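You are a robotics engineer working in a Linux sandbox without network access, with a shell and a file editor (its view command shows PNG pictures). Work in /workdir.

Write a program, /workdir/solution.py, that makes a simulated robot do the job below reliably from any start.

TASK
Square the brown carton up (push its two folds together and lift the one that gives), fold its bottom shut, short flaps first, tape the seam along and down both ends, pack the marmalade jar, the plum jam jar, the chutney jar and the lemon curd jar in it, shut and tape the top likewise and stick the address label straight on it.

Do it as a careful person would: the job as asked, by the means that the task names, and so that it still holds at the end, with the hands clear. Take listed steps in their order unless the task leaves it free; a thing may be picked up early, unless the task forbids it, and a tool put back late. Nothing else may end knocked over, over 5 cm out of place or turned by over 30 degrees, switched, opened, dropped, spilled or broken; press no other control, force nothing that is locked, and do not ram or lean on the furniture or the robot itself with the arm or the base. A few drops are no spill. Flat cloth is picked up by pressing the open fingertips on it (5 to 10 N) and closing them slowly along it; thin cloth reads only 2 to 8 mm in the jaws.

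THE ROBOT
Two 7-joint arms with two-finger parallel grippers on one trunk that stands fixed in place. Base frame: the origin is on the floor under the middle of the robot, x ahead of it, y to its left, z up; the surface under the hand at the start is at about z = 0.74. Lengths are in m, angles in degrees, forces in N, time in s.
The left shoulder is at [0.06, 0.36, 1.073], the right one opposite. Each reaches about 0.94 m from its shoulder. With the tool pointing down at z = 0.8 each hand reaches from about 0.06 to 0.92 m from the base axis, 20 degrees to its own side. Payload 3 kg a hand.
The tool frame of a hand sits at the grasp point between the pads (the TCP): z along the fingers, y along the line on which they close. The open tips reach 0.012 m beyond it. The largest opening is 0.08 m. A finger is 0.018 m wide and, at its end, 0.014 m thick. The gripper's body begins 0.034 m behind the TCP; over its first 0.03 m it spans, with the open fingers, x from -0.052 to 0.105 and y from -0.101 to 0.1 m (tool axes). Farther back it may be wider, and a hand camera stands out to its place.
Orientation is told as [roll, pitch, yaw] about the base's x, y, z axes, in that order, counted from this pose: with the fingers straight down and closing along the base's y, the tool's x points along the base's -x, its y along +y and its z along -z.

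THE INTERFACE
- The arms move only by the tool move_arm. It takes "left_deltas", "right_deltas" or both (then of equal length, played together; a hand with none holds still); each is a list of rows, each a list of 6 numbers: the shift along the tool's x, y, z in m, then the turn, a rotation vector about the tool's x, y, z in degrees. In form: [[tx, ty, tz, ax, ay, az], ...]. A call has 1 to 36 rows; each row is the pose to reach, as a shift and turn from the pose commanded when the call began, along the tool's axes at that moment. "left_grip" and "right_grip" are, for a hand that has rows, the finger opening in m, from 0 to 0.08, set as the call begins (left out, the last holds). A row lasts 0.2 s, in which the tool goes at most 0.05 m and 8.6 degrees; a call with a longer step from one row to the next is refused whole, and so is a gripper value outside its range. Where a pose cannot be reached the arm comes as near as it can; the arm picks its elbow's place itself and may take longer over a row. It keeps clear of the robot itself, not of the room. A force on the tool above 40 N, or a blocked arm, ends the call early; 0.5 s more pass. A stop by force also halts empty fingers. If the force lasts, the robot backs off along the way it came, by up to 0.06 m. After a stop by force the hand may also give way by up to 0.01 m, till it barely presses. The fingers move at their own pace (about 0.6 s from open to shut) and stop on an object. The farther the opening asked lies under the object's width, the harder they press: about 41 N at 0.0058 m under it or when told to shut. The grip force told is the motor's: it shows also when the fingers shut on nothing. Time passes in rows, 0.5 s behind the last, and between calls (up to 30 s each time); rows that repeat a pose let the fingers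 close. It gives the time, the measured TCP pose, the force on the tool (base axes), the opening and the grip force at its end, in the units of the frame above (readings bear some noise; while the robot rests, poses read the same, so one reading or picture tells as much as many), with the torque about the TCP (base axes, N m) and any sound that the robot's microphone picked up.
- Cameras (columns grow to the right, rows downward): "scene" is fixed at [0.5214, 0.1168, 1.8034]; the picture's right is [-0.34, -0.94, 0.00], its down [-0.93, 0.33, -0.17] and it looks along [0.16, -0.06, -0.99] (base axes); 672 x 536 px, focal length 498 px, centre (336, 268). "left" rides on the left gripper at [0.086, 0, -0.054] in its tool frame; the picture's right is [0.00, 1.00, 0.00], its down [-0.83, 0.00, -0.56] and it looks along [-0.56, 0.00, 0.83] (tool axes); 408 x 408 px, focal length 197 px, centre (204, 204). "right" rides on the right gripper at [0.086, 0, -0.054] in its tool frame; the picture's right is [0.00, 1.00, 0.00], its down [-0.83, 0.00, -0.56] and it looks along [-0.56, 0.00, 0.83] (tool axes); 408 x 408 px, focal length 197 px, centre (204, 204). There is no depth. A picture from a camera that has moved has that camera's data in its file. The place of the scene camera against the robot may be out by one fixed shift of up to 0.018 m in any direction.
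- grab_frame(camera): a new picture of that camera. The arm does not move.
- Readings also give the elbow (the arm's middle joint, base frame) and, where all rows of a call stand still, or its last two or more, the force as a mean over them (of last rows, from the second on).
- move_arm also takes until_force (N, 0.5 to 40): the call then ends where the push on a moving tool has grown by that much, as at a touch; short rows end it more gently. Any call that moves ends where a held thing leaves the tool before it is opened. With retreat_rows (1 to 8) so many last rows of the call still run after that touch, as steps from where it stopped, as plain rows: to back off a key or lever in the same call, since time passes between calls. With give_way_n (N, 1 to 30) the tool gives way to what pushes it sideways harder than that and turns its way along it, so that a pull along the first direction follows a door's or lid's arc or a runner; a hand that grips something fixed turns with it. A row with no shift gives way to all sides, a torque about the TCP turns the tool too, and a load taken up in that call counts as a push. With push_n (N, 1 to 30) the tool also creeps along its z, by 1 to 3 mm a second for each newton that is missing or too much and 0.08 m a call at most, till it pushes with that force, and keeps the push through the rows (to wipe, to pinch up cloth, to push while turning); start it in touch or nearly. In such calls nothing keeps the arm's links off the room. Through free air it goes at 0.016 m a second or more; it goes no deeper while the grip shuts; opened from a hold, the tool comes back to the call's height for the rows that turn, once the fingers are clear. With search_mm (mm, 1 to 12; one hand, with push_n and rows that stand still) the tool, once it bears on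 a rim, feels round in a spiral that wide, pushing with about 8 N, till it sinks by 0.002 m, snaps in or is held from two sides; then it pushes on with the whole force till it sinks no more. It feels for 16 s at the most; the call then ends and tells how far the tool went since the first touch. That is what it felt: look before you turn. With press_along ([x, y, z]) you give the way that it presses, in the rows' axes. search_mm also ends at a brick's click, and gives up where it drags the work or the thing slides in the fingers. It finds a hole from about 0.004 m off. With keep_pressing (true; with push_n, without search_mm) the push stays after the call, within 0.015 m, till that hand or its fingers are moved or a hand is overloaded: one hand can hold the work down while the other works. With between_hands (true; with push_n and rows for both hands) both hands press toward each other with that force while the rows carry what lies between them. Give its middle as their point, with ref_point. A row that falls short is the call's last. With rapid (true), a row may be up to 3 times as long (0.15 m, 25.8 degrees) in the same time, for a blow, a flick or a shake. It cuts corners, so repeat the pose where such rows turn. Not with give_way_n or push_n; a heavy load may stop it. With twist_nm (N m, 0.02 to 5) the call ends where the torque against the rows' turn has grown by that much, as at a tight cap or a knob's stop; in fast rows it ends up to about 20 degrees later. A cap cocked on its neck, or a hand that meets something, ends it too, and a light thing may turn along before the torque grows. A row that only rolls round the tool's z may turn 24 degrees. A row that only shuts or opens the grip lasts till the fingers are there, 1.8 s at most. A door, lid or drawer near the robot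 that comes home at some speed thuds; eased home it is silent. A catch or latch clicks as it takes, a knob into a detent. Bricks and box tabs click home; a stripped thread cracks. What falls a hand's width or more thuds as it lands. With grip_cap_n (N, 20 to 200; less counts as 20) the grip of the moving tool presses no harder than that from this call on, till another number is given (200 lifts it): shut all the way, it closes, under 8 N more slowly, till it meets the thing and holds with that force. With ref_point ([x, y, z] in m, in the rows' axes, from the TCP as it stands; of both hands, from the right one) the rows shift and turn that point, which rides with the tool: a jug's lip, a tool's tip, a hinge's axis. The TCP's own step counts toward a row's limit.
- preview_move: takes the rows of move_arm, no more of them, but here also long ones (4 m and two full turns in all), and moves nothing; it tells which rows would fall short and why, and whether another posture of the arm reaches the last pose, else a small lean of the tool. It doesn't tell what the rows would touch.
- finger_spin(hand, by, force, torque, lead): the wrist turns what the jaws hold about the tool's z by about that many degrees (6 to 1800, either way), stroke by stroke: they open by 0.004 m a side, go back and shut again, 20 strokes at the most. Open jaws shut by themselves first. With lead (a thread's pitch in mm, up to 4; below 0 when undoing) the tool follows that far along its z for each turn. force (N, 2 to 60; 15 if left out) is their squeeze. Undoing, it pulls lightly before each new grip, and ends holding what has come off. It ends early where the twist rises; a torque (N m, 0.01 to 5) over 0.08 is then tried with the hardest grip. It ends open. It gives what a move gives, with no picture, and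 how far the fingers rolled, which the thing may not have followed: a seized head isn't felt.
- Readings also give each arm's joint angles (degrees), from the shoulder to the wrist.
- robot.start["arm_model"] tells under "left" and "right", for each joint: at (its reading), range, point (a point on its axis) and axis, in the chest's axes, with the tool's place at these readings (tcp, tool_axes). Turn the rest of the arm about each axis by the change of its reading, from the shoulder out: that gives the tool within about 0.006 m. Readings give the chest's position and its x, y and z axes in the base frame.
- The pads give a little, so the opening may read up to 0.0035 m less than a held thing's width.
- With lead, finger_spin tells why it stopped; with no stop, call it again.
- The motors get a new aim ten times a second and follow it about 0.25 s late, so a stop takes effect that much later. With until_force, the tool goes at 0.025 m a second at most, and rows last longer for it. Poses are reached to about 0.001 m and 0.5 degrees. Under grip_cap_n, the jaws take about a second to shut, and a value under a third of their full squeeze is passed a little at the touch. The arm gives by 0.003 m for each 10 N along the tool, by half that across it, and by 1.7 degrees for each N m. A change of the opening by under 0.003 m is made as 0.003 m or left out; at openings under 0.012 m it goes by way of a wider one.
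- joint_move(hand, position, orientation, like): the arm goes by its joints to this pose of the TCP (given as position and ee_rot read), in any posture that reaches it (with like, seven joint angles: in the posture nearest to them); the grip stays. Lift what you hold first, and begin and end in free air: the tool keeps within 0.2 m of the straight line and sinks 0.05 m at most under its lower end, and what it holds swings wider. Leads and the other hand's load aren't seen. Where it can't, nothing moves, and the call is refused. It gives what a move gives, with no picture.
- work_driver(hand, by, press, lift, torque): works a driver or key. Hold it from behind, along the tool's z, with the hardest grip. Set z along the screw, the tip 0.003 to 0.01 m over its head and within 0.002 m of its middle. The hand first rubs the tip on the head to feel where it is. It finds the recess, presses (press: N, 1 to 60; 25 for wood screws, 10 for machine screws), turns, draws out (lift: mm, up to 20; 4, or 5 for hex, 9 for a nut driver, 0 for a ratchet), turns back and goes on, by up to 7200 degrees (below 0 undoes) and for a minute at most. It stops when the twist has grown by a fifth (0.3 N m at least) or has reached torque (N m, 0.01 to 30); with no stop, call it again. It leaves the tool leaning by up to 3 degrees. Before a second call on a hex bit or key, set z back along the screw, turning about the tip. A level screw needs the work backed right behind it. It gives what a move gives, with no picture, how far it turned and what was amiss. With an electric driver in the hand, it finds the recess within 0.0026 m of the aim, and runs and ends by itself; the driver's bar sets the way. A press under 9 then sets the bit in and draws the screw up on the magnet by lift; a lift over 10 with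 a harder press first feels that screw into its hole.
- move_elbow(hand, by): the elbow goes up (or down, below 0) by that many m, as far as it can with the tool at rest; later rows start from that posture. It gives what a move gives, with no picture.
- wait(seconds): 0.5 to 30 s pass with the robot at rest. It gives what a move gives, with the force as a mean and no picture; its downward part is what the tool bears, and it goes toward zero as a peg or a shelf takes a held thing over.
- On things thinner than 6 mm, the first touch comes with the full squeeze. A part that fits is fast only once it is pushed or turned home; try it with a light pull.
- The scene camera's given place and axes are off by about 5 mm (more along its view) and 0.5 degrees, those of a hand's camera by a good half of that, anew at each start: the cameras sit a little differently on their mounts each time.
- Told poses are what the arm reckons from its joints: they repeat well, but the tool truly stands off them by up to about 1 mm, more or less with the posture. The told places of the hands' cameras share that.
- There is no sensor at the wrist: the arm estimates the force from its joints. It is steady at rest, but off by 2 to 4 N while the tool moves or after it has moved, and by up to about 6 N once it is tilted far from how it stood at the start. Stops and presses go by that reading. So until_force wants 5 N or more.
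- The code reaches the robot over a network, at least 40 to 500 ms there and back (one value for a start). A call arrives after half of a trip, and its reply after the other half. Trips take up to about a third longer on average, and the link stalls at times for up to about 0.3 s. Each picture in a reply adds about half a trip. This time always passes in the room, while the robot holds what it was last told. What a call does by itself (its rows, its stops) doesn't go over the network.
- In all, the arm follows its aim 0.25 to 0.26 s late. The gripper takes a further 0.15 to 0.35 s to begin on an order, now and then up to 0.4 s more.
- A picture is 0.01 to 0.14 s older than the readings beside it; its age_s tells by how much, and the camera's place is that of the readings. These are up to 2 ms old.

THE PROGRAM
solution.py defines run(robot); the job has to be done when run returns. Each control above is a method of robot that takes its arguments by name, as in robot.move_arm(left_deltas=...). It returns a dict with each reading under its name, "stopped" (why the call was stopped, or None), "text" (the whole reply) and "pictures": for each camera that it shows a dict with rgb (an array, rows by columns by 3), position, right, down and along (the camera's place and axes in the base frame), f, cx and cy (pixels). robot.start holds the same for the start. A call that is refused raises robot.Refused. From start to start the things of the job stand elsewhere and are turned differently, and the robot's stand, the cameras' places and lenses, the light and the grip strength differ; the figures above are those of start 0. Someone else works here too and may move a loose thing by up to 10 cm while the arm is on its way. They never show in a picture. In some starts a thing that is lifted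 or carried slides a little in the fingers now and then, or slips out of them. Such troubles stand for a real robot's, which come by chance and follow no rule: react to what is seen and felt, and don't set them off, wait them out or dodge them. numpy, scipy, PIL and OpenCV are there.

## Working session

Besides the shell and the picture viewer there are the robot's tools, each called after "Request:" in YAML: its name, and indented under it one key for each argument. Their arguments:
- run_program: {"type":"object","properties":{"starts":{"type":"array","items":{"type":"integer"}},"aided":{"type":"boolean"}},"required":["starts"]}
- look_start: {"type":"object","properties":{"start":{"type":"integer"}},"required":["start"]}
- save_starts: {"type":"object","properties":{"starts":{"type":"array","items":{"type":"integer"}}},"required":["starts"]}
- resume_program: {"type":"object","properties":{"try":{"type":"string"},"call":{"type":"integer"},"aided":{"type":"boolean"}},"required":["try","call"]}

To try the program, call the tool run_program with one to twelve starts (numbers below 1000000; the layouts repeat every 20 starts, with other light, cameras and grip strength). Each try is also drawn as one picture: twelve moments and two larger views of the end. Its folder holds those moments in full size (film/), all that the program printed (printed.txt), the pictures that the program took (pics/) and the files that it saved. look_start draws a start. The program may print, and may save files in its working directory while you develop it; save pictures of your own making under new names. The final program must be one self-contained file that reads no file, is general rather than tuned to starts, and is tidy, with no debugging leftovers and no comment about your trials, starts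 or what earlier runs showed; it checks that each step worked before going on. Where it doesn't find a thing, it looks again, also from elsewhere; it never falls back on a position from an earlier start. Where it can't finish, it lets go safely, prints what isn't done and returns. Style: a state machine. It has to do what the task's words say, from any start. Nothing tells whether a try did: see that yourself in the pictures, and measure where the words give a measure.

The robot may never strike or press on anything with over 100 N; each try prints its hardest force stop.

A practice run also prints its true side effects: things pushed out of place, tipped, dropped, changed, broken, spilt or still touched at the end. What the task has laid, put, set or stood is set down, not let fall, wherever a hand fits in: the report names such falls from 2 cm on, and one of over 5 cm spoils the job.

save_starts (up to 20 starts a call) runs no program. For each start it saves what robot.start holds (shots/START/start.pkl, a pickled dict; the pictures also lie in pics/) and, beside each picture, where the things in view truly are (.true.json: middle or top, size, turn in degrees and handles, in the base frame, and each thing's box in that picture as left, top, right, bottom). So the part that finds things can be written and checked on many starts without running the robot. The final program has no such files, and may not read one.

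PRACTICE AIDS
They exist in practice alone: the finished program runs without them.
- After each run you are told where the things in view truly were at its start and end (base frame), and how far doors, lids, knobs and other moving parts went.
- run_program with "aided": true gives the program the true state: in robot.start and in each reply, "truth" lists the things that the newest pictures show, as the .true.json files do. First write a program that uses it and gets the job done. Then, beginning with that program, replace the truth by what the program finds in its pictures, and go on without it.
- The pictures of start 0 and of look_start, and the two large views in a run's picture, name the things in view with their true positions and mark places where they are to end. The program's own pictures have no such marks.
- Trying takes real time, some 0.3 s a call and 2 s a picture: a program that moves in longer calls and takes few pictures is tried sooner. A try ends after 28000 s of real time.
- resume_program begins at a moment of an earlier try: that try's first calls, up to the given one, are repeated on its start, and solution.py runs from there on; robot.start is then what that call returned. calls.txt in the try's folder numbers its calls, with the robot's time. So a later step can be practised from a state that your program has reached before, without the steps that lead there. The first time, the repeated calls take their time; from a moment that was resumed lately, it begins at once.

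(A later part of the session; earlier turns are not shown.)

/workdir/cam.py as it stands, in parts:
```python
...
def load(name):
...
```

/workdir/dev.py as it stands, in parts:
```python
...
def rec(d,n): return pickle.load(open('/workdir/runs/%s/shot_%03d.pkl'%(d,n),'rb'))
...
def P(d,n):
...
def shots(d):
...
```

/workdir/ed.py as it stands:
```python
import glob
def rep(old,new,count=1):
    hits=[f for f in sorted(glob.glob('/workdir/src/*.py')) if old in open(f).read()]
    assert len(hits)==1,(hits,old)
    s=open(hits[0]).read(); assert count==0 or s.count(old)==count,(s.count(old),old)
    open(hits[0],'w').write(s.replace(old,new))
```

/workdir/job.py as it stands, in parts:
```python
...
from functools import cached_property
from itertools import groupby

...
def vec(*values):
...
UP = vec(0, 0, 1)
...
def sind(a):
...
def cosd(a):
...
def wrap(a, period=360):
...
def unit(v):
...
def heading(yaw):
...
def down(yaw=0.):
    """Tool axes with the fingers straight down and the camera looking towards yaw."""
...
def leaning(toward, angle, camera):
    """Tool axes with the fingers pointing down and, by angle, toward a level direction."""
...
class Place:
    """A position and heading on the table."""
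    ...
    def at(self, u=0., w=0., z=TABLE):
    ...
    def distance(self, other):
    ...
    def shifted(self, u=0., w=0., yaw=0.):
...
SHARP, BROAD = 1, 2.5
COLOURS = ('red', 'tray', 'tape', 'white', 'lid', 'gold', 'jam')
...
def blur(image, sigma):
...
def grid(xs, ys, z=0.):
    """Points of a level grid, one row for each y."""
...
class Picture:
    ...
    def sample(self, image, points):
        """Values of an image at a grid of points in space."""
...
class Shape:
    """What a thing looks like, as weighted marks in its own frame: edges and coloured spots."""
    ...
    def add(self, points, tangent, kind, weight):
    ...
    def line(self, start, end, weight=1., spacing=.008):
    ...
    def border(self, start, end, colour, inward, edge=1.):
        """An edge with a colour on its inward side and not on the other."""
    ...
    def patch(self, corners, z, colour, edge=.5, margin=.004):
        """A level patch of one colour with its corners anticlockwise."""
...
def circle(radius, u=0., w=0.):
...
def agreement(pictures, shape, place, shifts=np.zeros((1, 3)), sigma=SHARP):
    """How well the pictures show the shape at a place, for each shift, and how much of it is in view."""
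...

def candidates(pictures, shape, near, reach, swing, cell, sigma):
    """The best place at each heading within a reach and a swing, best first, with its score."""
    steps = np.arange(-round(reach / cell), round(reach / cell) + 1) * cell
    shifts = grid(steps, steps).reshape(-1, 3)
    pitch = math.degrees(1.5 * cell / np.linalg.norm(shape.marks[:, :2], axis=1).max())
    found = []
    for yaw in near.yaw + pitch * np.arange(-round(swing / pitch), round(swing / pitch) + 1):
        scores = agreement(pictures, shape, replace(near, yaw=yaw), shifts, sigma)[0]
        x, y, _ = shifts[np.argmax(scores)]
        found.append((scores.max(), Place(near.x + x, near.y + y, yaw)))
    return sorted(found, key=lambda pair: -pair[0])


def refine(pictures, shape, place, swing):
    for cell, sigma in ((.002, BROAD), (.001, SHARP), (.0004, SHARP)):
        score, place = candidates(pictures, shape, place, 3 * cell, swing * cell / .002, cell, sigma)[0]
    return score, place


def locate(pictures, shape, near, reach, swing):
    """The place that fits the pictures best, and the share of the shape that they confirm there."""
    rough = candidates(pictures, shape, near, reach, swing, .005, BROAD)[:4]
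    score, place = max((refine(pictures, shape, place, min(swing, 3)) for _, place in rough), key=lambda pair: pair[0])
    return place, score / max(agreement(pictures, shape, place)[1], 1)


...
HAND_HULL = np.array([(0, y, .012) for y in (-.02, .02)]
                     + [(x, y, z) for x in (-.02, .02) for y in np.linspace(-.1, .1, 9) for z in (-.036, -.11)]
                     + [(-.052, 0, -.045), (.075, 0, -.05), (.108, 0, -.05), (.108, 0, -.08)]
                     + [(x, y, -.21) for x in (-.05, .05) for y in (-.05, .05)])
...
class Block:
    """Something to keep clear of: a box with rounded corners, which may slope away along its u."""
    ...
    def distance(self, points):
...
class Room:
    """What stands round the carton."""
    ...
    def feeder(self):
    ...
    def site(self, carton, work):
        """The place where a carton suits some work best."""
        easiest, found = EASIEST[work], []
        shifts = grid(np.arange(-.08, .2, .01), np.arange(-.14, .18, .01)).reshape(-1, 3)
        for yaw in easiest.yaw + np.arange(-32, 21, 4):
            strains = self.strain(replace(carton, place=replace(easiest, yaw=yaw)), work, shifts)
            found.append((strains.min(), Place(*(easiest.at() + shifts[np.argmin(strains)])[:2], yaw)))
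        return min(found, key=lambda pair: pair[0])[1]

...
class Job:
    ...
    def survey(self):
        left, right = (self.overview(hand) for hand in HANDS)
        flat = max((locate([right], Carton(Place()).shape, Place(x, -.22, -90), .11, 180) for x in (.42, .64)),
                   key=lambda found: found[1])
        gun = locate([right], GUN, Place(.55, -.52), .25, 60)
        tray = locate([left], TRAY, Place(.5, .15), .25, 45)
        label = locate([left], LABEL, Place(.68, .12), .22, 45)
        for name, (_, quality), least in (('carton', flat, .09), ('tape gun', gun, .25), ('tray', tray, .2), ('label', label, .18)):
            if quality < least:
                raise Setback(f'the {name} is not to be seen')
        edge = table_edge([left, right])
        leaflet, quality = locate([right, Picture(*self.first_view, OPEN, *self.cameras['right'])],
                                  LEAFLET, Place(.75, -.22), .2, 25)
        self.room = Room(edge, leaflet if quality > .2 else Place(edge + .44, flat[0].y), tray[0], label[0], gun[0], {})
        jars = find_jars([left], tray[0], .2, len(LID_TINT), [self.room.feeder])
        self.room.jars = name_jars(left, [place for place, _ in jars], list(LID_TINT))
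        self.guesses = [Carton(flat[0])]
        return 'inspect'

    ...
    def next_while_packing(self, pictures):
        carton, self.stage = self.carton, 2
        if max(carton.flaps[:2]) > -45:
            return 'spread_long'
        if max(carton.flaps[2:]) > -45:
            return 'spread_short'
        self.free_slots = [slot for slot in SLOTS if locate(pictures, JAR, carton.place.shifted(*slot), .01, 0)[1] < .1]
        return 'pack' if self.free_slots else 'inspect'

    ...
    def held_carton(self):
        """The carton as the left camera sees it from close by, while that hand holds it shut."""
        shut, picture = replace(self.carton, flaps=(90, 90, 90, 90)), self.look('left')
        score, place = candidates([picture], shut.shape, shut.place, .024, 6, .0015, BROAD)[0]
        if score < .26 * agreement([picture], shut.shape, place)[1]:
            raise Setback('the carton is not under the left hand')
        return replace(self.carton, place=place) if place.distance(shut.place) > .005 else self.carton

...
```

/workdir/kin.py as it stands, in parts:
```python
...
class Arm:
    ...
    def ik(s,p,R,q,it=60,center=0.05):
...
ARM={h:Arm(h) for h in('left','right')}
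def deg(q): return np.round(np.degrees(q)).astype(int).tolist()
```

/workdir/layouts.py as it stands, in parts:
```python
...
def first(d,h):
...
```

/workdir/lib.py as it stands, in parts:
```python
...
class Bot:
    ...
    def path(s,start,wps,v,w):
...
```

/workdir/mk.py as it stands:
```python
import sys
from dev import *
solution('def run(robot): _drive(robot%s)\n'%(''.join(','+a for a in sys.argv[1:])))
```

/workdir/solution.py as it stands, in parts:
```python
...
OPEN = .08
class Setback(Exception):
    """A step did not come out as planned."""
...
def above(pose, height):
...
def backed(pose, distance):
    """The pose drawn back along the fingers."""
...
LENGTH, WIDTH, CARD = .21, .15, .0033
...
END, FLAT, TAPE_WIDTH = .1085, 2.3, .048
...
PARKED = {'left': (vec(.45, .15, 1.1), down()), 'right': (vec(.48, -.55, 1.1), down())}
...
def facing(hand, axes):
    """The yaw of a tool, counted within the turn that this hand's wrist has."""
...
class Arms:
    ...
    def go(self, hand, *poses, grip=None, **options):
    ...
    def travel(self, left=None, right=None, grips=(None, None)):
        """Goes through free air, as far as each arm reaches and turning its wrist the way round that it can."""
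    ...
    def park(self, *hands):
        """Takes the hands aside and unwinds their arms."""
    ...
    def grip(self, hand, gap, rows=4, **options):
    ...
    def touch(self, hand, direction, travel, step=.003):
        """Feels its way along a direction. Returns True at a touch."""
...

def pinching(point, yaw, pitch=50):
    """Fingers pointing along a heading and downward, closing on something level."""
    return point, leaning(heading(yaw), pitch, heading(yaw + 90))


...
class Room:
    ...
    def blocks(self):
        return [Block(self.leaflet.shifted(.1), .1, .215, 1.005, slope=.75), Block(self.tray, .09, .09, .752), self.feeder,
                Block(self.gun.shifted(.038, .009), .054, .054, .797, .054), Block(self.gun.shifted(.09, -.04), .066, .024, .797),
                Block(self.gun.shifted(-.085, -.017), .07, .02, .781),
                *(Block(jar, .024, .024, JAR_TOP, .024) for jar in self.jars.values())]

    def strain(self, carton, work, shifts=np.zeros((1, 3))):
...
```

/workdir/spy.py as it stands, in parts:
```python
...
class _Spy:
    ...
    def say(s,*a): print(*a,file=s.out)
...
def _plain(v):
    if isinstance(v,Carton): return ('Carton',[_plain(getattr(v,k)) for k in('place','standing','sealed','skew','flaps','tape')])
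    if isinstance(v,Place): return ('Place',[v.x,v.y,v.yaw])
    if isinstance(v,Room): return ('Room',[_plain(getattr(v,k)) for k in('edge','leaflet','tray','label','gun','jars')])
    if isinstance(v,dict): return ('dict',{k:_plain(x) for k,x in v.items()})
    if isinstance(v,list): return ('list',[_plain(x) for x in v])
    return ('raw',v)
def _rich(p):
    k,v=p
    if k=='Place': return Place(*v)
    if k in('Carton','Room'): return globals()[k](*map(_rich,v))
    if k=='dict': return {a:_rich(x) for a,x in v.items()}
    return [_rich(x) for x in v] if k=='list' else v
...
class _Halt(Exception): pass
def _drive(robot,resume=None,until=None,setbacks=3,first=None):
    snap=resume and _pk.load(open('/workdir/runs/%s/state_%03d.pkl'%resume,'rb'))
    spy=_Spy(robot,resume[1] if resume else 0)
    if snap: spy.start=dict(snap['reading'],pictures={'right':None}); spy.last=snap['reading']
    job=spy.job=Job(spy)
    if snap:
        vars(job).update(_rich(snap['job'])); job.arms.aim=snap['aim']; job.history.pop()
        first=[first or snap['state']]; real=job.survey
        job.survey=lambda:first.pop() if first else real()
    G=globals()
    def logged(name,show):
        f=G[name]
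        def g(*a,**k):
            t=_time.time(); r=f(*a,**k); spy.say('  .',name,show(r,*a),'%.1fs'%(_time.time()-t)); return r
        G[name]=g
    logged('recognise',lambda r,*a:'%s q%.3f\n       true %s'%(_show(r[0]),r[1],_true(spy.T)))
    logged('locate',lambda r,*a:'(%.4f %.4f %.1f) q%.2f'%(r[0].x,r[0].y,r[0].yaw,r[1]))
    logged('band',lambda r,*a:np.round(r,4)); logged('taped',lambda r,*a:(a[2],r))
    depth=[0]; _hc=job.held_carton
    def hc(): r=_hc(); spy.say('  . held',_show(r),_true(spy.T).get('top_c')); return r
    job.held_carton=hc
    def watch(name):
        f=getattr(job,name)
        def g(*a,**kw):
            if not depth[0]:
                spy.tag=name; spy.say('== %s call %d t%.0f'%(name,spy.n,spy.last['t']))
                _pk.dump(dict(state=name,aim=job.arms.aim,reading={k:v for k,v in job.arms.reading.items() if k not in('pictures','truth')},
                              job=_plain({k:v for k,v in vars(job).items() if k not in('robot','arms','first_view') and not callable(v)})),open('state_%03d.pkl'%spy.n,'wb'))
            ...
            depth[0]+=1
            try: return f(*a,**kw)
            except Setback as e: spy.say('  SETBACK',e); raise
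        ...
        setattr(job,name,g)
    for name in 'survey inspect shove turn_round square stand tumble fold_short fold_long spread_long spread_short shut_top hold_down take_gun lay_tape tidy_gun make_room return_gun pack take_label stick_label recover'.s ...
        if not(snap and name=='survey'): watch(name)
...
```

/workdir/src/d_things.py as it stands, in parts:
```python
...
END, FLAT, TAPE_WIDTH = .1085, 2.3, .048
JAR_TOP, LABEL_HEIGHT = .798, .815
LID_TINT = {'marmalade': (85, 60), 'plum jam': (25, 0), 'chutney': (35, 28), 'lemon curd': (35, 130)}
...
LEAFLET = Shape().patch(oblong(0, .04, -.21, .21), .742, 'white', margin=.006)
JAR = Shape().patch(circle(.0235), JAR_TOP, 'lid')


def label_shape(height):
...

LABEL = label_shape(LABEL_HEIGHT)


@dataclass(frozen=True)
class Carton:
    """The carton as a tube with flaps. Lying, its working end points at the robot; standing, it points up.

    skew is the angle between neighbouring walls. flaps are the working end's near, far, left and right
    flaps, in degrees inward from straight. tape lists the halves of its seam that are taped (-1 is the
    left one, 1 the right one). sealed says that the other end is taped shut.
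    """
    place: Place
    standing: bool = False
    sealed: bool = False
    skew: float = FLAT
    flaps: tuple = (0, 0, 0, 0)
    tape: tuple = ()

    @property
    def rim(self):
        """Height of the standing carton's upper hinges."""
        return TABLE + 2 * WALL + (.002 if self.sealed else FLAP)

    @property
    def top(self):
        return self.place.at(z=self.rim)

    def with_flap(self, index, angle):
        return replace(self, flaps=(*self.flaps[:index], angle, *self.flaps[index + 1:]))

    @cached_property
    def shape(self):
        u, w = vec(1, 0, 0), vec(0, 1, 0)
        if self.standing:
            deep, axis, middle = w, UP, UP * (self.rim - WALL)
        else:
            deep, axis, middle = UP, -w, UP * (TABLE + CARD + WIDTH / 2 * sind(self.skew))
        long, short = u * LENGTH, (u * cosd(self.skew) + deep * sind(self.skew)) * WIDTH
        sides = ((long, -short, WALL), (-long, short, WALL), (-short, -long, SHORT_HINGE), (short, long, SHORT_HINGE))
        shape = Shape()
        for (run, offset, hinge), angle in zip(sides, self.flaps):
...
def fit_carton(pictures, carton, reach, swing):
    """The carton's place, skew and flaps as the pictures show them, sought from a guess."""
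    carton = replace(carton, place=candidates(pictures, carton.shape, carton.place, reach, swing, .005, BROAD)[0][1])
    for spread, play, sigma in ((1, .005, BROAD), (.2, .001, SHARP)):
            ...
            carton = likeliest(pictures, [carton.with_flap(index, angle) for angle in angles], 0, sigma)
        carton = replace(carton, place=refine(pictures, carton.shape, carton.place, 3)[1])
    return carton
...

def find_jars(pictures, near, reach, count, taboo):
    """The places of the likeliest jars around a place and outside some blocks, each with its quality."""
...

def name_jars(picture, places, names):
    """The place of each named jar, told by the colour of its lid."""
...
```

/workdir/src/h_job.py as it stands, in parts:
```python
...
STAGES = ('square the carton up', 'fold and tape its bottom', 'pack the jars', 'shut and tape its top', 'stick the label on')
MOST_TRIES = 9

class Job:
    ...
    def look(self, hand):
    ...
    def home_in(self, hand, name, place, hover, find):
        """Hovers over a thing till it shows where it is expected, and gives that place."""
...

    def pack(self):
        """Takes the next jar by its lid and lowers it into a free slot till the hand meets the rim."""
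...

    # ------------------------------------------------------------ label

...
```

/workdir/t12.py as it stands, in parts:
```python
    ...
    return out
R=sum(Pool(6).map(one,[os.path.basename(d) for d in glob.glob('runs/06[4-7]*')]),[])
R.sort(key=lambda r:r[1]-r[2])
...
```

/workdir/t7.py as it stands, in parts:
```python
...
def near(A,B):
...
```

```bash
cd /workdir; python3 - <<'E'
from ed import rep
rep("from itertools import groupby","from itertools import groupby, pairwise")
rep("""JAR = Shape().patch(circle(.0235), JAR_TOP, 'lid')
""","""LID = Shape().patch(circle(.0235), JAR_TOP, 'lid')
LUMP = Shape().patch(circle(.028), .768, 'jam', edge=0, margin=.012)
""")
rep('''LABEL = label_shape(LABEL_HEIGHT)
''','''LABEL = label_shape(LABEL_HEIGHT)


class JarShape(Shape):
    """A jar round an axis that points to its lid. Its outline depends on where it is seen from."""

    def __init__(self, height, axis):
        super().__init__()
        self.middle, self.axis = UP * height, axis
        self.marks = self.seen_from(vec(.1, .1, 2))

    def seen_from(self, eye):
        sight = unit(eye - self.middle)
        side = unit(np.cross(self.axis, sight))
        front, near_end = np.cross(side, self.axis), np.sign(sight @ self.axis)

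        def arc(station, way=1, radius=.0232):
            return [self.middle + station * self.axis + radius * (side * cosd(a) + way * front * sind(a))
                    for a in range(0, 181, 20)]
        shape, rim = Shape(), arc(.027, -near_end) + arc(-.026, near_end, .022)[::-1]
        for start, end in pairwise(rim + rim[:1]):
            shape.border(start, end, 'jam', .004 * unit(np.cross(sight, end - start)))
        for station in (.027 * near_end, .017, .003, -.016):
            for start, end in pairwise(arc(station)[1:-1]):
                shape.line(start, end)
        for station, weight in ((.022, 3), (.012, -1), (-.021, -2)):
            shape.add(arc(station)[1:-1], UP, COLOURS.index('gold'), weight)
        if near_end > 0:
            shape.add(arc(.027, 1, .013)[::2] + arc(.027, -1, .013)[1::2], UP, COLOURS.index('lid'), sight @ self.axis)
        return shape.marks


STANDING_JAR, LYING_JAR = JarShape(.771, UP), JarShape(JAR_AXIS, vec(1, 0, 0))


@dataclass(frozen=True)
class Jar(Place):
    """Where a jar is. The heading of a lying one points to its lid."""
    lying: bool = False
''')
rep("JAR_TOP, LABEL_HEIGHT = .798, .815","JAR_TOP, JAR_AXIS, LABEL_HEIGHT = .798, .766, .815")
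s=open('src/d_things.py').read()
a=s.index('def find_jars('); b=s.index('def name_jars')
s=s[:a]+'''def spots(picture, shape, near, reach, count, taboo):
    """The places around another and outside some blocks where a round shape of a jar's size fits best."""
    steps = np.arange(-reach, reach, .004)
    shifts = grid(steps, steps).reshape(-1, 3)
    scores = agreement([picture], shape, Place(near.x, near.y), shifts, BROAD)[0]
    for block in taboo:
        scores[block.distance(near.at() + shifts) < .015] = -np.inf
    for _ in range(count):
        best = shifts[np.argmax(scores)]
        yield Place(near.x + best[0], near.y + best[1])
        scores[np.linalg.norm(shifts - best, axis=1) < .044] = -np.inf


def jar_at(picture, near):
    """The jar close to a place, as it stands or lies, and how well it shows."""
    place, standing = locate([picture], STANDING_JAR, Place(near.x, near.y), .02, 0)
    fallen, lying = best_of(locate([picture], LYING_JAR, Place(near.x, near.y, yaw), .02, 90) for yaw in (0, 180))
    if lying > standing + .02:
        return Jar(fallen.x, fallen.y, fallen.yaw, True), lying
    place, lid = locate([picture], LID, place, .01, 0)
    return Jar(place.x, place.y), min(lid, 1.5 * standing)


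def shows_lid(picture, jar):
    """Whether the end of a lying jar that its heading points to is checked."""
    steps = np.linspace(-.013, .013, 27)
    end = jar.at(.027, z=JAR_AXIS) + steps[:, None, None] * UP + steps[:, None] * jar.w
    shade = np.log(picture.sample(picture.rgb[..., 2], end) + 10)
    return np.median(abs(blur(shade, .7) - blur(shade, 3)))


'''+s[b:]
open('src/d_things.py','w').write(s)
rep('''def candidates(pictures''','''def best_of(findings):
    """Of some pairs of a thing and its score, the one that scores highest."""
    return max(findings, key=lambda pair: pair[1])


def candidates(pictures''')
rep('''        found.append((scores.max(), Place(near.x + x, near.y + y, yaw)))
    return sorted(found, key=lambda pair: -pair[0])''','''        found.append((Place(near.x + x, near.y + y, yaw), scores.max()))
    return sorted(found, key=lambda pair: -pair[1])''')
rep('''        score, place = candidates(pictures, shape, place, 3 * cell, swing * cell / .002, cell, sigma)[0]
    return score, place''','''        place, score = candidates(pictures, shape, place, 3 * cell, swing * cell / .002, cell, sigma)[0]
    return place, score''')
rep('''    score, place = max((refine(pictures, shape, place, min(swing, 3)) for _, place in rough), key=lambda pair: pair[0])''',
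'''    place, score = best_of(refine(pictures, shape, place, min(swing, 3)) for place, _ in rough)''')
rep("carton.place, reach, swing, .005, BROAD)[0][1])","carton.place, reach, swing, .005, BROAD)[0][0])")
rep("place=refine(pictures, carton.shape, carton.place, 3)[1])","place=refine(pictures, carton.shape, carton.place, 3)[0])")
rep("score, place = candidates([picture], shut.shape","place, score = candidates([picture], shut.shape")
rep('''        flat = max((locate([right], Carton(Place()).shape, Place(x, -.22, -90), .11, 180) for x in (.42, .64)),
                   key=lambda found: found[1])''','''        flat = best_of(locate([right], Carton(Place()).shape, Place(x, -.22, -90), .11, 180) for x in (.42, .64))''')
rep('''            found.append((strains.min(), Place(*(easiest.at() + shifts[np.argmin(strains)])[:2], yaw)))
        return min(found, key=lambda pair: pair[0])[1]''','''            found.append((Place(*(easiest.at() + shifts[np.argmin(strains)])[:2], yaw), -strains.min()))
        return best_of(found)[0]''')
rep('''        jars = find_jars([left], tray[0], .2, len(LID_TINT), [self.room.feeder])
        self.room.jars = name_jars(left, [place for place, _ in jars], list(LID_TINT))''',
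'''        lids = [locate([left], LID, spot, .005, 0)[0] for spot in spots(left, LID, tray[0], .2, len(LID_TINT), [self.room.feeder])]
        self.room.jars = name_jars(left, [Jar(lid.x, lid.y) for lid in lids], list(LID_TINT))''')
rep("locate(pictures, JAR, carton","locate(pictures, LID, carton")
E
cat > t13.py <<'E'
from dev import *
import os
from multiprocessing import Pool
def room(d):
    for f in sorted(glob.glob('/workdir/runs/%s/state_*.pkl'%d))[1:2]:
        v=pickle.load(open(f,'rb'))['job'][1]['room'][1]
        return Room(v[0][1],*[Place(*x[1]) for x in v[1:5]],{k:Place(*x[1][:3]) for k,x in v[5][1].items()})
def one(d):
    r=room(d); p=P(d,2); out=[]
    taboo=[r.feeder,Block(Place(0,0),r.edge,2,1)]
    f=[jar_at(p,s) for s in spots(p,LUMP,r.tray,.3,4,taboo+[Block(j,.02,.02,1) for j in r.jars.values()])]
    b=best_of(f); out.append('false %.2f %s (%.2f %.2f)'%(b[1],b[0].lying,b[0].x,b[0].y))
    for k,j in r.jars.items():
        b=best_of(jar_at(p,s) for s in spots(p,LUMP,r.tray,.3,4,taboo+[Block(o,.02,.02,1) for o in r.jars.values() if o!=j]))
        out.append('%.2f%s %.3f'%(b[1],' LY'*b[0].lying,b[0].distance(j)))
    return d,out
if __name__=='__main__':
  for d,o in Pool(2).map(one,[os.path.basename(d) for d in sorted(glob.glob('runs/06[45]*'))]): print(d,*o,sep=' | ')
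E
time python3 t13.py
```

```text
064_start0 | false 0.40 False (0.60 0.16) | 0.40 0.083 | 0.41 0.000 | 0.40 0.116 | 0.41 0.001
064_start1 | false 0.16 True (0.72 0.16) | 0.16 LY 0.194 | 0.46 0.000 | 0.48 0.000 | 0.47 0.000
064_start11 | false 0.49 False (0.43 0.08) | 0.58 0.000 | 0.49 0.000 | 0.63 0.000 | 0.38 0.000
064_start12 | false 0.38 False (0.34 0.02) | 0.46 0.000 | 0.43 0.000 | 0.38 0.000 | 0.28 0.000
064_start2 | false 0.45 False (0.45 0.06) | 0.48 0.000 | 0.45 0.000 | 0.68 0.000 | 0.45 0.081
064_start5 | false 0.48 False (0.45 0.07) | 0.48 0.081 | 0.48 0.000 | 0.41 0.000 | 0.39 0.000
064_start6 | false 0.15 False (0.70 -0.10) | 0.36 0.000 | 0.47 0.000 | 0.45 0.000 | 0.38 0.000
065_start10 | false 0.47 False (0.41 0.05) | 0.47 0.081 | 0.47 0.000 | 0.53 0.000 | 0.47 0.082
065_start13 | false 0.19 True (0.61 0.52) | 0.19 LY 0.242 | 0.48 0.000 | 0.35 0.000 | 0.19 LY 0.286
065_start14 | false 0.17 True (0.50 0.44) | 0.17 LY 0.283 | 0.49 0.000 | 0.52 0.000 | 0.17 LY 0.202
065_start15 | false 0.17 True (0.49 0.43) | 0.44 0.000 | 0.58 0.000 | 0.41 0.000 | 0.17 LY 0.356
065_start16 | false 0.36 False (0.34 -0.02) | 0.39 0.000 | 0.40 0.000 | 0.41 0.000 | 0.36 0.000
065_start17 | false 0.53 False (0.40 0.04) | 0.53 0.081 | 0.53 0.000 | 0.53 0.114 | 0.53 0.082
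065_start18 | false 0.18 True (0.45 0.39) | 0.18 LY 0.295 | 0.52 0.000 | 0.55 0.000 | 0.41 0.000
065_start19 | false 0.48 False (0.45 0.19) | 0.38 0.000 | 0.50 0.000 | 0.54 0.000 | 0.44 0.000
065_start4 | false 0.14 True (0.59 0.33) | 0.14 LY 0.279 | 0.50 0.001 | 0.39 0.000 | 0.39 0.000
065_start7 | false 0.31 False (0.44 0.05) | 0.31 0.081 | 0.58 0.000 | 0.34 0.000 | 0.39 0.000
065_start8 | false 0.48 False (0.46 0.12) | 0.48 0.000 | 0.51 0.000 | 0.55 0.000 | 0.52 0.000
065_start9 | false 0.46 False (0.32 0.07) | 0.46 0.082 | 0.53 0.000 | 0.51 0.000 | 0.46 0.081
real	0m56.052s
user	1m46.080s
sys	0m0.750s
```

```bash
cd /workdir; python3 - <<'E'
from ed import rep
rep('''def shows_lid(''','''def find_jar(picture, near, taboo):
    """The jar close to a place, or else the likeliest one farther off and outside some blocks, if any."""
    jar, quality = jar_at(picture, near)
    if quality < .23:
        found = [jar_at(picture, spot) for shape in (LID, LUMP) for spot in spots(picture, shape, near, .3, 4, taboo)]
        jar, quality = best_of((jar, quality * all(block.distance(jar.at()) > 0 for block in taboo)) for jar, quality in found)
    return jar if quality > .23 else None


def shows_lid(''')
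E
cat > t13.py <<'E'
from dev import *
import os
from multiprocessing import Pool
def room(d):
    for f in sorted(glob.glob('/workdir/runs/%s/state_*.pkl'%d))[1:2]:
        v=pickle.load(open(f,'rb'))['job'][1]['room'][1]
        return Room(v[0][1],*[Place(*x[1]) for x in v[1:5]],{k:Place(*x[1][:3]) for k,x in v[5][1].items()})
def wide(picture,near,taboo):
    found = [jar_at(picture, spot) for shape in (LID, LUMP) for spot in spots(picture, shape, near, .3, 4, taboo)]
    return best_of((jar, quality * all(block.distance(jar.at()) > 0 for block in taboo)) for jar, quality in found)
def one(d):
    r=room(d); p=P(d,2); out=[]
    taboo=[r.feeder,Block(Place(0,0),r.edge,2,1)]
    b=wide(p,r.tray,taboo+[Block(j,.02,.02,1) for j in r.jars.values()]); out.append('false %.2f %s (%.2f %.2f)'%(b[1],b[0].lying,b[0].x,b[0].y))
    for k,j in list(r.jars.items())[::3]:
        b=wide(p,r.tray,taboo+[Block(o,.02,.02,1) for o in r.jars.values() if o!=j])
        out.append('%.2f%s %.3f'%(b[1],' LY'*b[0].lying,b[0].distance(j)))
    return d,out
def two(dn):
    d,n=dn; e=rec(d,n); p=P(d,n); J={k:v for k,v in e['truth'].items() if 'jar' in k}; out=[]
    T=rec(d,2)['truth']; fe=Block(Place(*T['address label']['centre'][:2],T['address label']['yaw']).shifted(.015),.072,.06,.815)
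    for k,v in J.items():
        if v.get('tilt',0)<60: continue
        j=Place(*v['centre'][:2])
        b=wide(p,Place(*T['red tray']['centre'][:2]),[fe,Block(Place(0,0),.23,2,1),Block(Place(.47,-.22),.13,.13,1)]+[Block(Place(*o['centre'][:2]),.02,.02,1) for o in J.values() if o is not v])
        out.append('%s %.2f%s %.3f %.0f'%(k[:4],b[1],' LY'*b[0].lying,b[0].distance(j),wrap(b[0].yaw-v['yaw']-90)))
    return dn,out
if __name__=='__main__':
  for d,o in Pool(2).map(one,[os.path.basename(d) for d in sorted(glob.glob('runs/06[45]*'))]): print(d,*o,sep=' | ')
  for d,o in Pool(2).map(two,[('070_start46',57),('070_start46',47),('070_start9',57),('070_start9',47),('065_start10',222),('065_start10',239),('065_start10',254),('070_start3',37),('070_start25',37)]): print(d,*o,sep=' | ')
E
time python3 t13.py
```

```text
064_start0 | false 0.15 True (0.79 0.43) | 0.28 0.000 | 0.41 0.001
064_start1 | false 0.16 False (0.77 -0.10) | 0.36 0.000 | 0.47 0.000
064_start11 | false 0.17 True (0.45 0.39) | 0.58 0.000 | 0.38 0.000
064_start12 | false 0.18 False (0.67 -0.23) | 0.46 0.000 | 0.28 0.000
064_start2 | false 0.16 True (0.54 0.38) | 0.48 0.000 | 0.35 0.000
064_start5 | false 0.18 False (0.78 -0.06) | 0.35 0.000 | 0.39 0.000
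064_start6 | false 0.15 False (0.70 -0.10) | 0.36 0.000 | 0.38 0.000
065_start10 | false 0.14 True (0.69 -0.22) | 0.38 0.000 | 0.38 0.000
065_start13 | false 0.19 True (0.61 0.52) | 0.33 0.000 | 0.34 0.000
065_start14 | false 0.17 True (0.50 0.44) | 0.36 0.000 | 0.41 0.000
065_start15 | false 0.17 True (0.49 0.43) | 0.44 0.000 | 0.40 0.000
065_start16 | false 0.17 True (0.49 0.33) | 0.39 0.000 | 0.36 0.000
065_start17 | false 0.17 False (0.65 -0.16) | 0.39 0.000 | 0.43 0.000
065_start18 | false 0.18 True (0.45 0.39) | 0.33 0.000 | 0.41 0.000
065_start19 | false 0.17 True (0.55 0.43) | 0.38 0.000 | 0.44 0.000
065_start4 | false 0.16 False (0.75 -0.13) | 0.38 0.000 | 0.39 0.000
065_start7 | false 0.16 True (0.55 0.38) | 0.33 0.000 | 0.39 0.000
065_start8 | false 0.17 True (0.55 0.43) | 0.48 0.000 | 0.52 0.000
065_start9 | false 0.17 False (0.67 0.05) | 0.43 0.000 | 0.37 0.000multiprocessing.pool.RemoteTraceback: 
"""
Traceback (most recent call last):
  File "/workdir/t13.py", line 25, in two
    b=wide(p,Place(*T['red tray']['centre'][:2]),[fe,Block(Place(0,0),.23,2,1),Block(Place(.47,-.22),.13,.13,1)]+[Block(Place(*o['centre'][:2]),.02,.02,1) for o in J.values() if o is not v])
                    ~^^^^^^^^^^^^
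KeyError: 'red tray'
"""

The above exception was the direct cause of the following exception:

Traceback (most recent call last):
  File "/workdir/t13.py", line 30, in <module>
    for d,o in Pool(2).map(two,[('070_start46',57),('070_start46',47),('070_start9',57),('070_start9',47),('065_start10',222),('065_start10',239),('065_start10',254),('070_start3',37),('070_start25',37)]): print(d,*o,sep=' | ')
               ~~~~~~~~~~~^^^^^^^^^^^^^^^^^^^^^^^^^^^^^^^^^^^^^^^^^^^^^^^^^^^^^^^^^^^^^^^^^^^^^^^^^^^^^^^^^^^^^^^^^^^^^^^^^^^^^^^^^^^^^^^^^^^^^^^^^^^^^^^^^^^^^^^^^^^^^^^^^^^^^^^^^^^^^^^^^^^^^^^^^^^^^^^^^^
KeyError: 'red tray'

real	1m5.025s
user	2m2.331s
sys	0m1.190s
```

```bash
cd /workdir; sed -i "s/Place(\*T\['red tray'\]\['centre'\]\[:2\])/Place(.4,.1)/; s/^  for d,o in Pool(2).map(one/  if 0:\n   for d,o in Pool(2).map(one/" t13.py; sed -i "s/T=rec(d,2)\['truth'\];/T={k:v for m in shots(d) for k,v in rec(d,m)['truth'].items()};/" t13.py; time python3 t13.py
```

```text
('070_start46', 57) | marm 0.39 LY 0.002 -0 | plum 0.29 LY 0.002 -1 | chut 0.39 LY 0.002 2 | lemo 0.26 LY 0.001 179
('070_start46', 47) | marm 0.44 LY 0.003 -1 | plum 0.32 LY 0.001 -0 | chut 0.41 LY 0.003 1 | lemo 0.25 LY 0.002 -1
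('070_start9', 57) | marm 0.39 LY 0.001 0 | plum 0.24 LY 0.003 -6 | chut 0.37 LY 0.002 1 | lemo 0.26 LY 0.002 180
('070_start9', 47) | marm 0.43 LY 0.002 -1 | plum 0.29 LY 0.003 -1 | chut 0.39 LY 0.002 -1 | lemo 0.31 LY 0.002 -0
('065_start10', 222) | chut 0.29 LY 0.002 -139
('065_start10', 239) | chut 0.25 LY 0.001 -139
('065_start10', 254) | chut 0.31 LY 0.002 -141
('070_start3', 37) | marm 0.42 LY 0.005 2 | chut 0.30 LY 0.007 -1 | lemo 0.34 LY 0.001 -0
('070_start25', 37) | marm 0.41 LY 0.006 4 | plum 0.41 LY 0.002 2 | chut 0.30 LY 0.004 -1
real	0m26.665s
user	0m51.249s
sys	0m0.498s
```

```bash
cd /workdir; python3 - <<'E'
import kin
from dev import *
from t13 import room
import os
A=kin.ARM['left']; print(np.degrees(A.rng).round().tolist())
seen=set()
for d in sorted(glob.glob('runs/06[4-7]*')):
    d=os.path.basename(d); n=int(d.split('start')[1])%20
    if n in seen: continue
    seen.add(n); r=room(d); t=r.tray
    T={k:v for m in shots(d)[:3] for k,v in rec(d,m)['truth'].items()}
    other=[(k,v['centre'],v.get('size')) for k,v in T.items() if 'centre' in v and not any(w in k for w in('carton','jar','tray','label','gun','tape'))]
    s=''
    for h in (-30,-60,-90,-120):
        R=leaning(heading(h),58,UP); p=t.at(z=.784)
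        q0,_=A.ik(t.at(z=1.0),down(h+180 if h<-60 else h+180),A.at.copy())
        q,e=A.ik(p,R,np.radians([30,20,-10,120,0,40,-120 if h>-100 else 120.]),it=80,center=.02)
        hull=p+HAND_HULL@R.T
        s+=' | %d %s e%.2f c%.2f'%(h,kin.deg(q),e,r.feeder.distance(hull).min())
    print(n,'tray %.2f %.2f lab %.2f %.2f'%(t.x,t.y,r.label.x-t.x,r.label.y-t.y),s[:200])
    if n%4==0: print('     ',[(k[:12],np.round(np.subtract(c,t.at()),2).tolist(),s) for k,c,s in other if c[1]>0])
E
```

```text
[[-164.0, 164.0], [-99.0, 99.0], [-164.0, 164.0], [6.0, 174.0], [-164.0, 164.0], [-33.0, 179.0], [-209.0, 119.0]]
0 tray 0.65 0.19 lab 0.20 -0.09  | -30 [-2, 51, 10, 129, -20, -33, -189] e0.15 c0.13 | -60 [-42, 73, 42, 101, -114, -20, -153] e0.00 c0.12 | -90 [-69, 99, 76, 110, -66, 46, -209] e0.18 c0.07 | -120 [-5, 54, 9, 86, 43, 78, 38] e0.00 
      []
1 tray 0.47 0.16 lab 0.17 -0.03  | -30 [64, 49, -35, 167, -6, -33, -153] e0.37 c0.09 | -60 [-29, 54, 26, 150, -47, -33, -209] e0.12 c0.06 | -90 [-87, 99, 58, 140, -80, 36, -209] e0.11 c0.01 | -120 [-5, 34, 14, 127, 53, 62, 25] e0.00
11 tray 0.40 0.12 lab 0.17 -0.06  | -30 [121, 87, -50, 171, 7, -33, -93] e0.32 c0.10 | -60 [-11, 48, 18, 164, -36, -33, -209] e0.25 c0.08 | -90 [-48, 68, 41, 133, -127, -19, -166] e0.00 c0.03 | -120 [-1, 28, 16, 139, 63, 56, 19] e0.0
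12 tray 0.39 0.05 lab 0.17 -0.01  | -30 [122, 80, -53, 161, 6, -33, -100] e0.21 c0.10 | -60 [5, 47, 19, 161, -24, -33, -209] e0.27 c0.05 | -90 [-24, 59, 32, 142, -72, -32, -207] e0.00 c0.02 | -120 [3, 31, 24, 136, 69, 50, 22] e0.00 c
      []
2 tray 0.41 0.10 lab 0.18 -0.03  | -30 [114, 81, -52, 166, 5, -33, -102] e0.30 c0.09 | -60 [-10, 49, 21, 160, -33, -33, -209] e0.23 c0.07 | -90 [-44, 69, 42, 129, -125, -19, -165] e0.00 c0.02 | -120 [-1, 31, 19, 135, 62, 55, 22] e0.
5 tray 0.50 0.11 lab 0.15 0.01  | -30 [77, 57, -42, 156, -2, -33, -140] e0.31 c0.07 | -60 [-21, 55, 29, 144, -39, -33, -209] e0.11 c0.01 | -90 [-73, 99, 60, 133, -80, 30, -209] e0.09 c-0.01 | -120 [-3, 38, 17, 121, 54, 59, 29] e0.0
6 tray 0.36 0.10 lab 0.17 0.01  | -30 [130, 88, -49, 171, 8, -33, -87] e0.27 c0.09 | -60 [-4, 47, 17, 169, -31, -33, -209] e0.30 c0.04 | -90 [-40, 62, 34, 148, -83, -25, -209] e0.00 c0.02 | -120 [2, 27, 18, 143, 68, 54, 17] e0.00 c
10 tray 0.37 0.09 lab 0.16 0.00  | -30 [127, 86, -50, 169, 7, -33, -92] e0.26 c0.08 | -60 [-4, 48, 19, 167, -30, -33, -209] e0.29 c0.03 | -90 [-40, 63, 35, 146, -82, -24, -209] e0.00 c-0.00 | -120 [2, 28, 19, 140, 67, 53, 18] e0.00 
13 tray 0.47 0.31 lab 0.19 -0.11  | -30 [-38, 48, 18, 165, -33, -33, -209] e0.27 c0.13 | -60 [-80, 71, 43, 135, -126, -15, -168] e0.00 c0.12 | -90 [-114, 99, 61, 142, -73, 58, -209] e0.21 c0.08 | -120 [-12, 33, 3, 126, 42, 71, 18] e0
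14 tray 0.42 0.21 lab 0.18 -0.08  | -30 [68, 53, -39, 174, -5, -33, -149] e0.41 c0.12 | -60 [-34, 51, 19, 159, -54, -33, -209] e0.16 c0.10 | -90 [-105, 99, 53, 149, -82, 44, -209] e0.14 c0.05 | -120 [-6, 28, 9, 137, 53, 63, 17] e0.00
15 tray 0.37 0.14 lab 0.16 -0.02  | -30 [130, 94, -46, 174, 10, -33, -82] e0.31 c0.09 | -60 [-11, 47, 14, 169, -38, -33, -209] e0.28 c0.05 | -90 [-53, 68, 40, 137, -128, -17, -169] e0.00 c0.01 | -120 [0, 26, 15, 143, 64, 56, 16] e0.0
16 tray 0.38 0.02 lab 0.16 -0.02  | -30 [124, 78, -53, 157, 7, -33, -101] e0.17 c0.09 | -60 [21, 44, 11, 160, -20, -33, -199] e0.30 c0.05 | -90 [-18, 59, 32, 142, -64, -33, -209] e0.01 c0.01 | -120 [4, 33, 27, 135, 71, 47, 23] e0.00 
      []
17 tray 0.36 -0.00 lab 0.18 0.01  | -30 [127, 77, -53, 155, 8, -33, -101] e0.14 c0.10 | -60 [37, 42, 2, 161, -16, -33, -190] e0.32 c0.05 | -90 [-11, 57, 31, 144, -57, -33, -209] e0.04 c0.02 | -120 [5, 33, 29, 135, 74, 45, 22] e0.00 c
18 tray 0.36 0.13 lab 0.19 -0.03  | -30 [133, 93, -46, 174, 10, -33, -81] e0.29 c0.11 | -60 [-7, 47, 14, 171, -35, -33, -209] e0.30 c0.07 | -90 [-55, 71, 42, 139, -128, -13, -170] e0.00 c0.03 | -120 [1, 26, 16, 144, 66, 55, 15] e0.00
19 tray 0.40 0.16 lab 0.21 -0.06  | -30 [118, 91, -47, 174, 9, -33, -91] e0.36 c0.15 | -60 [-20, 49, 16, 164, -44, -33, -209] e0.23 c0.11 | -90 [-49, 64, 37, 131, -131, -25, -163] e0.00 c0.07 | -120 [-3, 27, 13, 139, 59, 59, 17] e0.0
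4 tray 0.47 0.04 lab 0.18 -0.00  | -30 [99, 70, -51, 150, 2, -33, -119] e0.23 c0.11 | -60 [-5, 53, 26, 145, -28, -33, -209] e0.16 c0.06 | -90 [-29, 69, 41, 115, -121, -23, -156] e0.00 c0.03 | -120 [1, 38, 22, 122, 59, 53, 31] e0.00 
      []
7 tray 0.41 0.09 lab 0.19 -0.04  | -30 [115, 81, -52, 165, 5, -33, -102] e0.29 c0.11 | -60 [-8, 49, 22, 160, -31, -33, -209] e0.24 c0.08 | -90 [-44, 70, 43, 130, -124, -17, -166] e0.00 c0.03 | -120 [0, 31, 19, 135, 63, 54, 22] e0.00
8 tray 0.41 0.12 lab 0.20 0.03  | -30 [116, 83, -51, 169, 6, -33, -99] e0.32 c0.11 | -60 [-12, 49, 20, 161, -35, -33, -209] e0.24 c0.06 | -90 [-46, 68, 41, 131, -126, -20, -165] e0.00 c0.04 | -120 [-1, 29, 17, 137, 62, 56, 20] e0.0
      []
9 tray 0.37 0.10 lab 0.16 -0.04  | -30 [128, 87, -50, 170, 8, -33, -89] e0.27 c0.08 | -60 [-4, 47, 17, 168, -31, -33, -209] e0.29 c0.06 | -90 [-42, 63, 35, 147, -83, -23, -209] e0.00 c0.01 | -120 [2, 27, 19, 142, 68, 54, 17] e0.00 c
3 tray 0.47 0.11 lab 0.19 0.02  | -30 [86, 61, -46, 161, -1, -33, -133] e0.33 c0.10 | -60 [-20, 53, 27, 149, -39, -33, -209] e0.14 c0.07 | -90 [-77, 99, 58, 137, -82, 29, -209] e0.08 c0.02 | -120 [-3, 35, 17, 125, 55, 59, 27] e0.00
```

```bash
cd /workdir; python3 - <<'E'
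from ed import rep
rep('''def pinching(point''','''def on_jar(jar, height=0.):
    """The left hand at the lid of a standing jar, or across a lying one with the camera on the lid's side."""
    if not jar.lying:
        return jar.at(z=JAR_TOP - .003 + height), down(jar.yaw)
    ahead = heading(np.clip(facing('left', down(jar.yaw + 180)), -205, 105))
    return jar.at(.01, z=JAR_AXIS + .002 + height), leaning(ahead, 20, -ahead)


def righting_jar(place, height=0.):
    """The left hand that took a lying jar, leaning so that the jar stands."""
    return place.at(z=JAR_TOP - .014 + height), leaning(heading(-120), 63, UP)


def pinching(point''')
rep('''                Block(self.gun.shifted(-.085, -.017), .07, .02, .781),
                *(Block(jar, .024, .024, JAR_TOP, .024) for jar in self.jars.values())]
''','''                Block(self.gun.shifted(-.085, -.017), .07, .02, .781), *self.other_jars()]

    def other_jars(self, name=None):
        return [Block(jar, .024, .024, JAR_TOP, .024) for other, jar in self.jars.items() if other != name]

    def free_spot(self, name):
        """The place on the tray with the most room for standing a fallen jar up."""
        def clearance(spot):
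            point, axes = righting_jar(spot)
            return min(block.distance(point + HAND_HULL @ axes.T).min() for block in (self.feeder, *self.other_jars(name)))
        places = (Jar(self.tray.x + x, self.tray.y + y) for x, y in ((-.04, 0), (-.03, .03), (-.03, -.03), (0, .04), (0, 0)))
        return best_of((spot, min(.04, clearance(spot))) for spot in places)[0]
''')
rep("if quality < .23:","if quality < .22:")
rep("return jar if quality > .23 else None","return jar if quality > .22 else None")
s=open('src/h_job.py').read()
a=s.index('    def pack(self):'); b=s.index('    # ------------------------------------------------------------ label')
s=s[:a]+'''    def sight_jar(self):
        """Hovers over the next jar, taking those that stand first. Gives its name and where it is."""
        room, place = self.room, self.carton.place
        if not room.jars:
            raise Setback('a jar is missing from the carton')
        name = min(room.jars, key=lambda name: room.jars[name].lying)
        taboo = [room.feeder, Block(place, END, WIDTH / 2, 1), Block(Place(), room.edge, 2, 1), *room.other_jars(name)]

        def hover(jar):
            return jar.at(z=.91), down(place.yaw + 90)
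        self.arms.travel(above(hover(room.jars[name]), .09), PARKED['right'])
        room.jars[name] = self.home_in('left', name + ' jar', room.jars[name], hover,
                                       lambda picture, near: find_jar(picture, near, taboo))
        return name, room.jars[name]

    def lift_jar(self, pose, opening):
        arms = self.arms
        arms.go('left', above(pose, .035), grip=opening)
        arms.go('left', pose, step=.012)
        if not .041 < arms.grip('left', 0) < .058:
            raise Setback('the jar is not between the fingers')
        self.loads['left'] = pose
        arms.go('left', above(pose, .05), above(pose, .16), step=.03)

    def pack(self):
        """Takes the next jar by its lid and lowers it into a free slot till the hand meets the rim."""
        arms, carton = self.arms, self.carton
        name, jar = self.sight_jar()
        if jar.lying:
            return 'right_jar' if all(other.lying for other in self.room.jars.values()) else 'pack'
        axes = down(carton.place.yaw + 90)
        self.lift_jar((jar.at(z=JAR_TOP - .003), axes), .068)
        slot = carton.place.at(*self.free_slots[0], carton.rim), axes
        arms.go('left', above(slot, .115), above(slot, .02))
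        arms.go('left', above(slot, -.026), step=.012)
        arms.touch('left', -UP, .01, step=.002)
        arms.grip('left', .056)
        del self.loads['left'], self.room.jars[name]
        arms.go('left', above(slot, .12))
        return 'inspect'

    def right_jar(self):
        """Stands a jar that has fallen over on the tray again."""
        arms = self.arms
        name, jar = next(iter(self.room.jars.items()))
        arms.travel(across_jar(jar, .14))
        if shows_lid(self.look('left'), jar) < .05:
            jar = replace(jar, yaw=jar.yaw + 180)
            arms.travel(across_jar(jar, .14))
        self.lift_jar(across_jar(jar), OPEN)
        spot = self.room.jars[name] = self.room.free_spot(name)
        arms.travel(righting_jar(spot, .16))
        arms.go('left', righting_jar(spot, .03), step=.025)
        arms.go('left', righting_jar(spot, .012), step=.006)
        arms.touch('left', -UP, .018, step=.002)
        arms.grip('left', OPEN)
        del self.loads['left']
        arms.go('left', backed(arms.aim['left'], .05), above(backed(arms.aim['left'], .05), .15), step=.025)
        arms.park('left')
        return 'pack'

'''+s[b:]
open('src/h_job.py','w').write(s)
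rep('''def on_jar(jar, height=0.):
    """The left hand at the lid of a standing jar, or across a lying one with the camera on the lid's side."""
    if not jar.lying:
        return jar.at(z=JAR_TOP - .003 + height), down(jar.yaw)
''','''def across_jar(jar, height=0.):
    """The left hand across a lying jar, with the camera on the lid's side as far as the wrist turns."""
''')
rep("MOST_TRIES = 9","MOST_TRIES = 10")
s=open('spy.py').read()
s=s.replace("return_gun pack take_label","return_gun pack right_jar right_gun take_label")
s=s.replace("    if isinstance(v,Place): return","    if isinstance(v,Jar): return ('Jar',[v.x,v.y,v.yaw,v.lying])\n    if isinstance(v,Place): return")
s=s.replace("    if k=='Place': return Place(*v)\n","    if k=='Place': return Place(*v)\n    if k=='Jar': return Jar(*v)\n")
s=s.replace("job.history.pop()\n","job.history.pop()\n        if job.room: job.room.jars={k:v if isinstance(v,Jar) else Jar(v.x,v.y) for k,v in job.room.jars.items()}\n")
s=s.replace("""    logged('locate',lambda r,*a:'(%.4f %.4f %.1f) q%.2f'%(r[0].x,r[0].y,r[0].yaw,r[1]))
""","""    _loc=G['locate']; _ja=G['jar_at']
    logged('locate',lambda r,*a:'(%.4f %.4f %.1f) q%.2f'%(r[0].x,r[0].y,r[0].yaw,r[1]))
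    def jar_at(*a):
        l=G['locate']; G['locate']=_loc
        try: r=_ja(*a)
        finally: G['locate']=l
        if r[1]>.19: spy.say('  . locate (%.4f %.4f %.1f) q%.2f %s'%(r[0].x,r[0].y,r[0].yaw,r[1],'LYING'*r[0].lying))
        return r
    G['jar_at']=jar_at; logged('shows_lid',lambda r,*a:r)
""")
open('spy.py','w').write(s)
E
grep -n "==" runs/065_start10/trace.txt | sed -n 28,45p; ls runs/070_start46; grep -n "experiment" -A28 runs/070_start46/solution.py | tail -42
```

```text
190:== stand call 147 t367
200:== inspect call 156 t402
204:== spread_long call 159 t406
208:== inspect call 162 t420
212:== spread_short call 165 t423
216:== inspect call 168 t436
224:== pack call 171 t437
237:== inspect call 183 t465
245:== pack call 186 t468
258:== inspect call 198 t493
266:== pack call 201 t496
275:== recover call 208 t511
284:== inspect call 216 t523
292:== pack call 219 t527
301:== recover call 224 t537
309:== inspect call 231 t546
317:== pack call 234 t550
326:== recover call 239 t560
calls.txt
film
film.png
pics
printed.txt
shot_002.pkl
shot_004.pkl
shot_007.pkl
shot_017.pkl
shot_027.pkl
shot_037.pkl
shot_047.pkl
shot_049.pkl
shot_051.pkl
shot_053.pkl
shot_055.pkl
shot_057.pkl
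solution.py
state_000.pkl
trace.txt
1645:    def experiment(job):
1646-        arms=job.arms; spy=job.robot; say=spy.say
1647-        rng=np.random.default_rng(int(job.room.tray.x*1e4))
1648-        tray=job.room.tray
1649-        arms.park('right')
1650-        for k,(name,jar) in enumerate(sorted(job.room.jars.items(),key=lambda p:-p[1].y)):
1651-            axes=down(0)
1652-            arms.travel((jar.at(z=.91),axes),grips=(OPEN,OPEN))
1653-            jar=find_jars([job.look('left')],jar,.02,1,[])[0][0]
1654-            pick=jar.at(z=JAR_TOP-.003),axes
1655-            arms.go('left',above(pick,.035),grip=.068); arms.go('left',pick,step=.015); arms.grip('left',0)
1656-            arms.go('left',above(pick,.12))
1657-            spot=[vec(tray.x+.1,tray.y+.17,.80),vec(tray.x,tray.y+.17,.80),vec(tray.x+.02,tray.y+.045,.825),jar.at(z=.825)][k]
1658-            h=heading(rng.uniform(-200,-120) if k<2 else rng.uniform(-140,-110))
1659-            arms.go('left',(spot+UP*.08,leaning(h,60,UP)))
1660-            arms.go('left',above(arms.aim['left'],-.08),step=.015)
1661-            arms.grip('left',OPEN)
1662-            arms.go('left',above(arms.aim['left'],.12))
1663-        arms.travel((vec(tray.x,tray.y+.08,1.05),down(0)),grips=(OPEN,OPEN))
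1664-        job.look('left'); T=dict(spy.T)
1665-        for name in LID_TINT:
1666-            t=T.get(name+' jar')
1667-            if t:
1668-                c=t['centre']; say(name,t)
1669-                arms.travel((vec(c[0]+rng.normal()*.02,c[1]+rng.normal()*.02,.91),down(rng.uniform(-120,0)))); job.look('left')
1670-        job.overview('left')
1671-
1672:        raise _Halt('experiment')
1673:    Job.experiment=experiment
1674-    real=Job.survey
1675:    def survey(job): real(job); return 'experiment'
1676-    Job.survey=survey
1677-    _drive(robot)
```

```bash
cd /workdir; python3 mk.py setbacks=5 "resume=('065_start10',216)" "until=lambda n,j:n=='fold_short'"; python3 -c "import solution"
```

```text
(no output)
```

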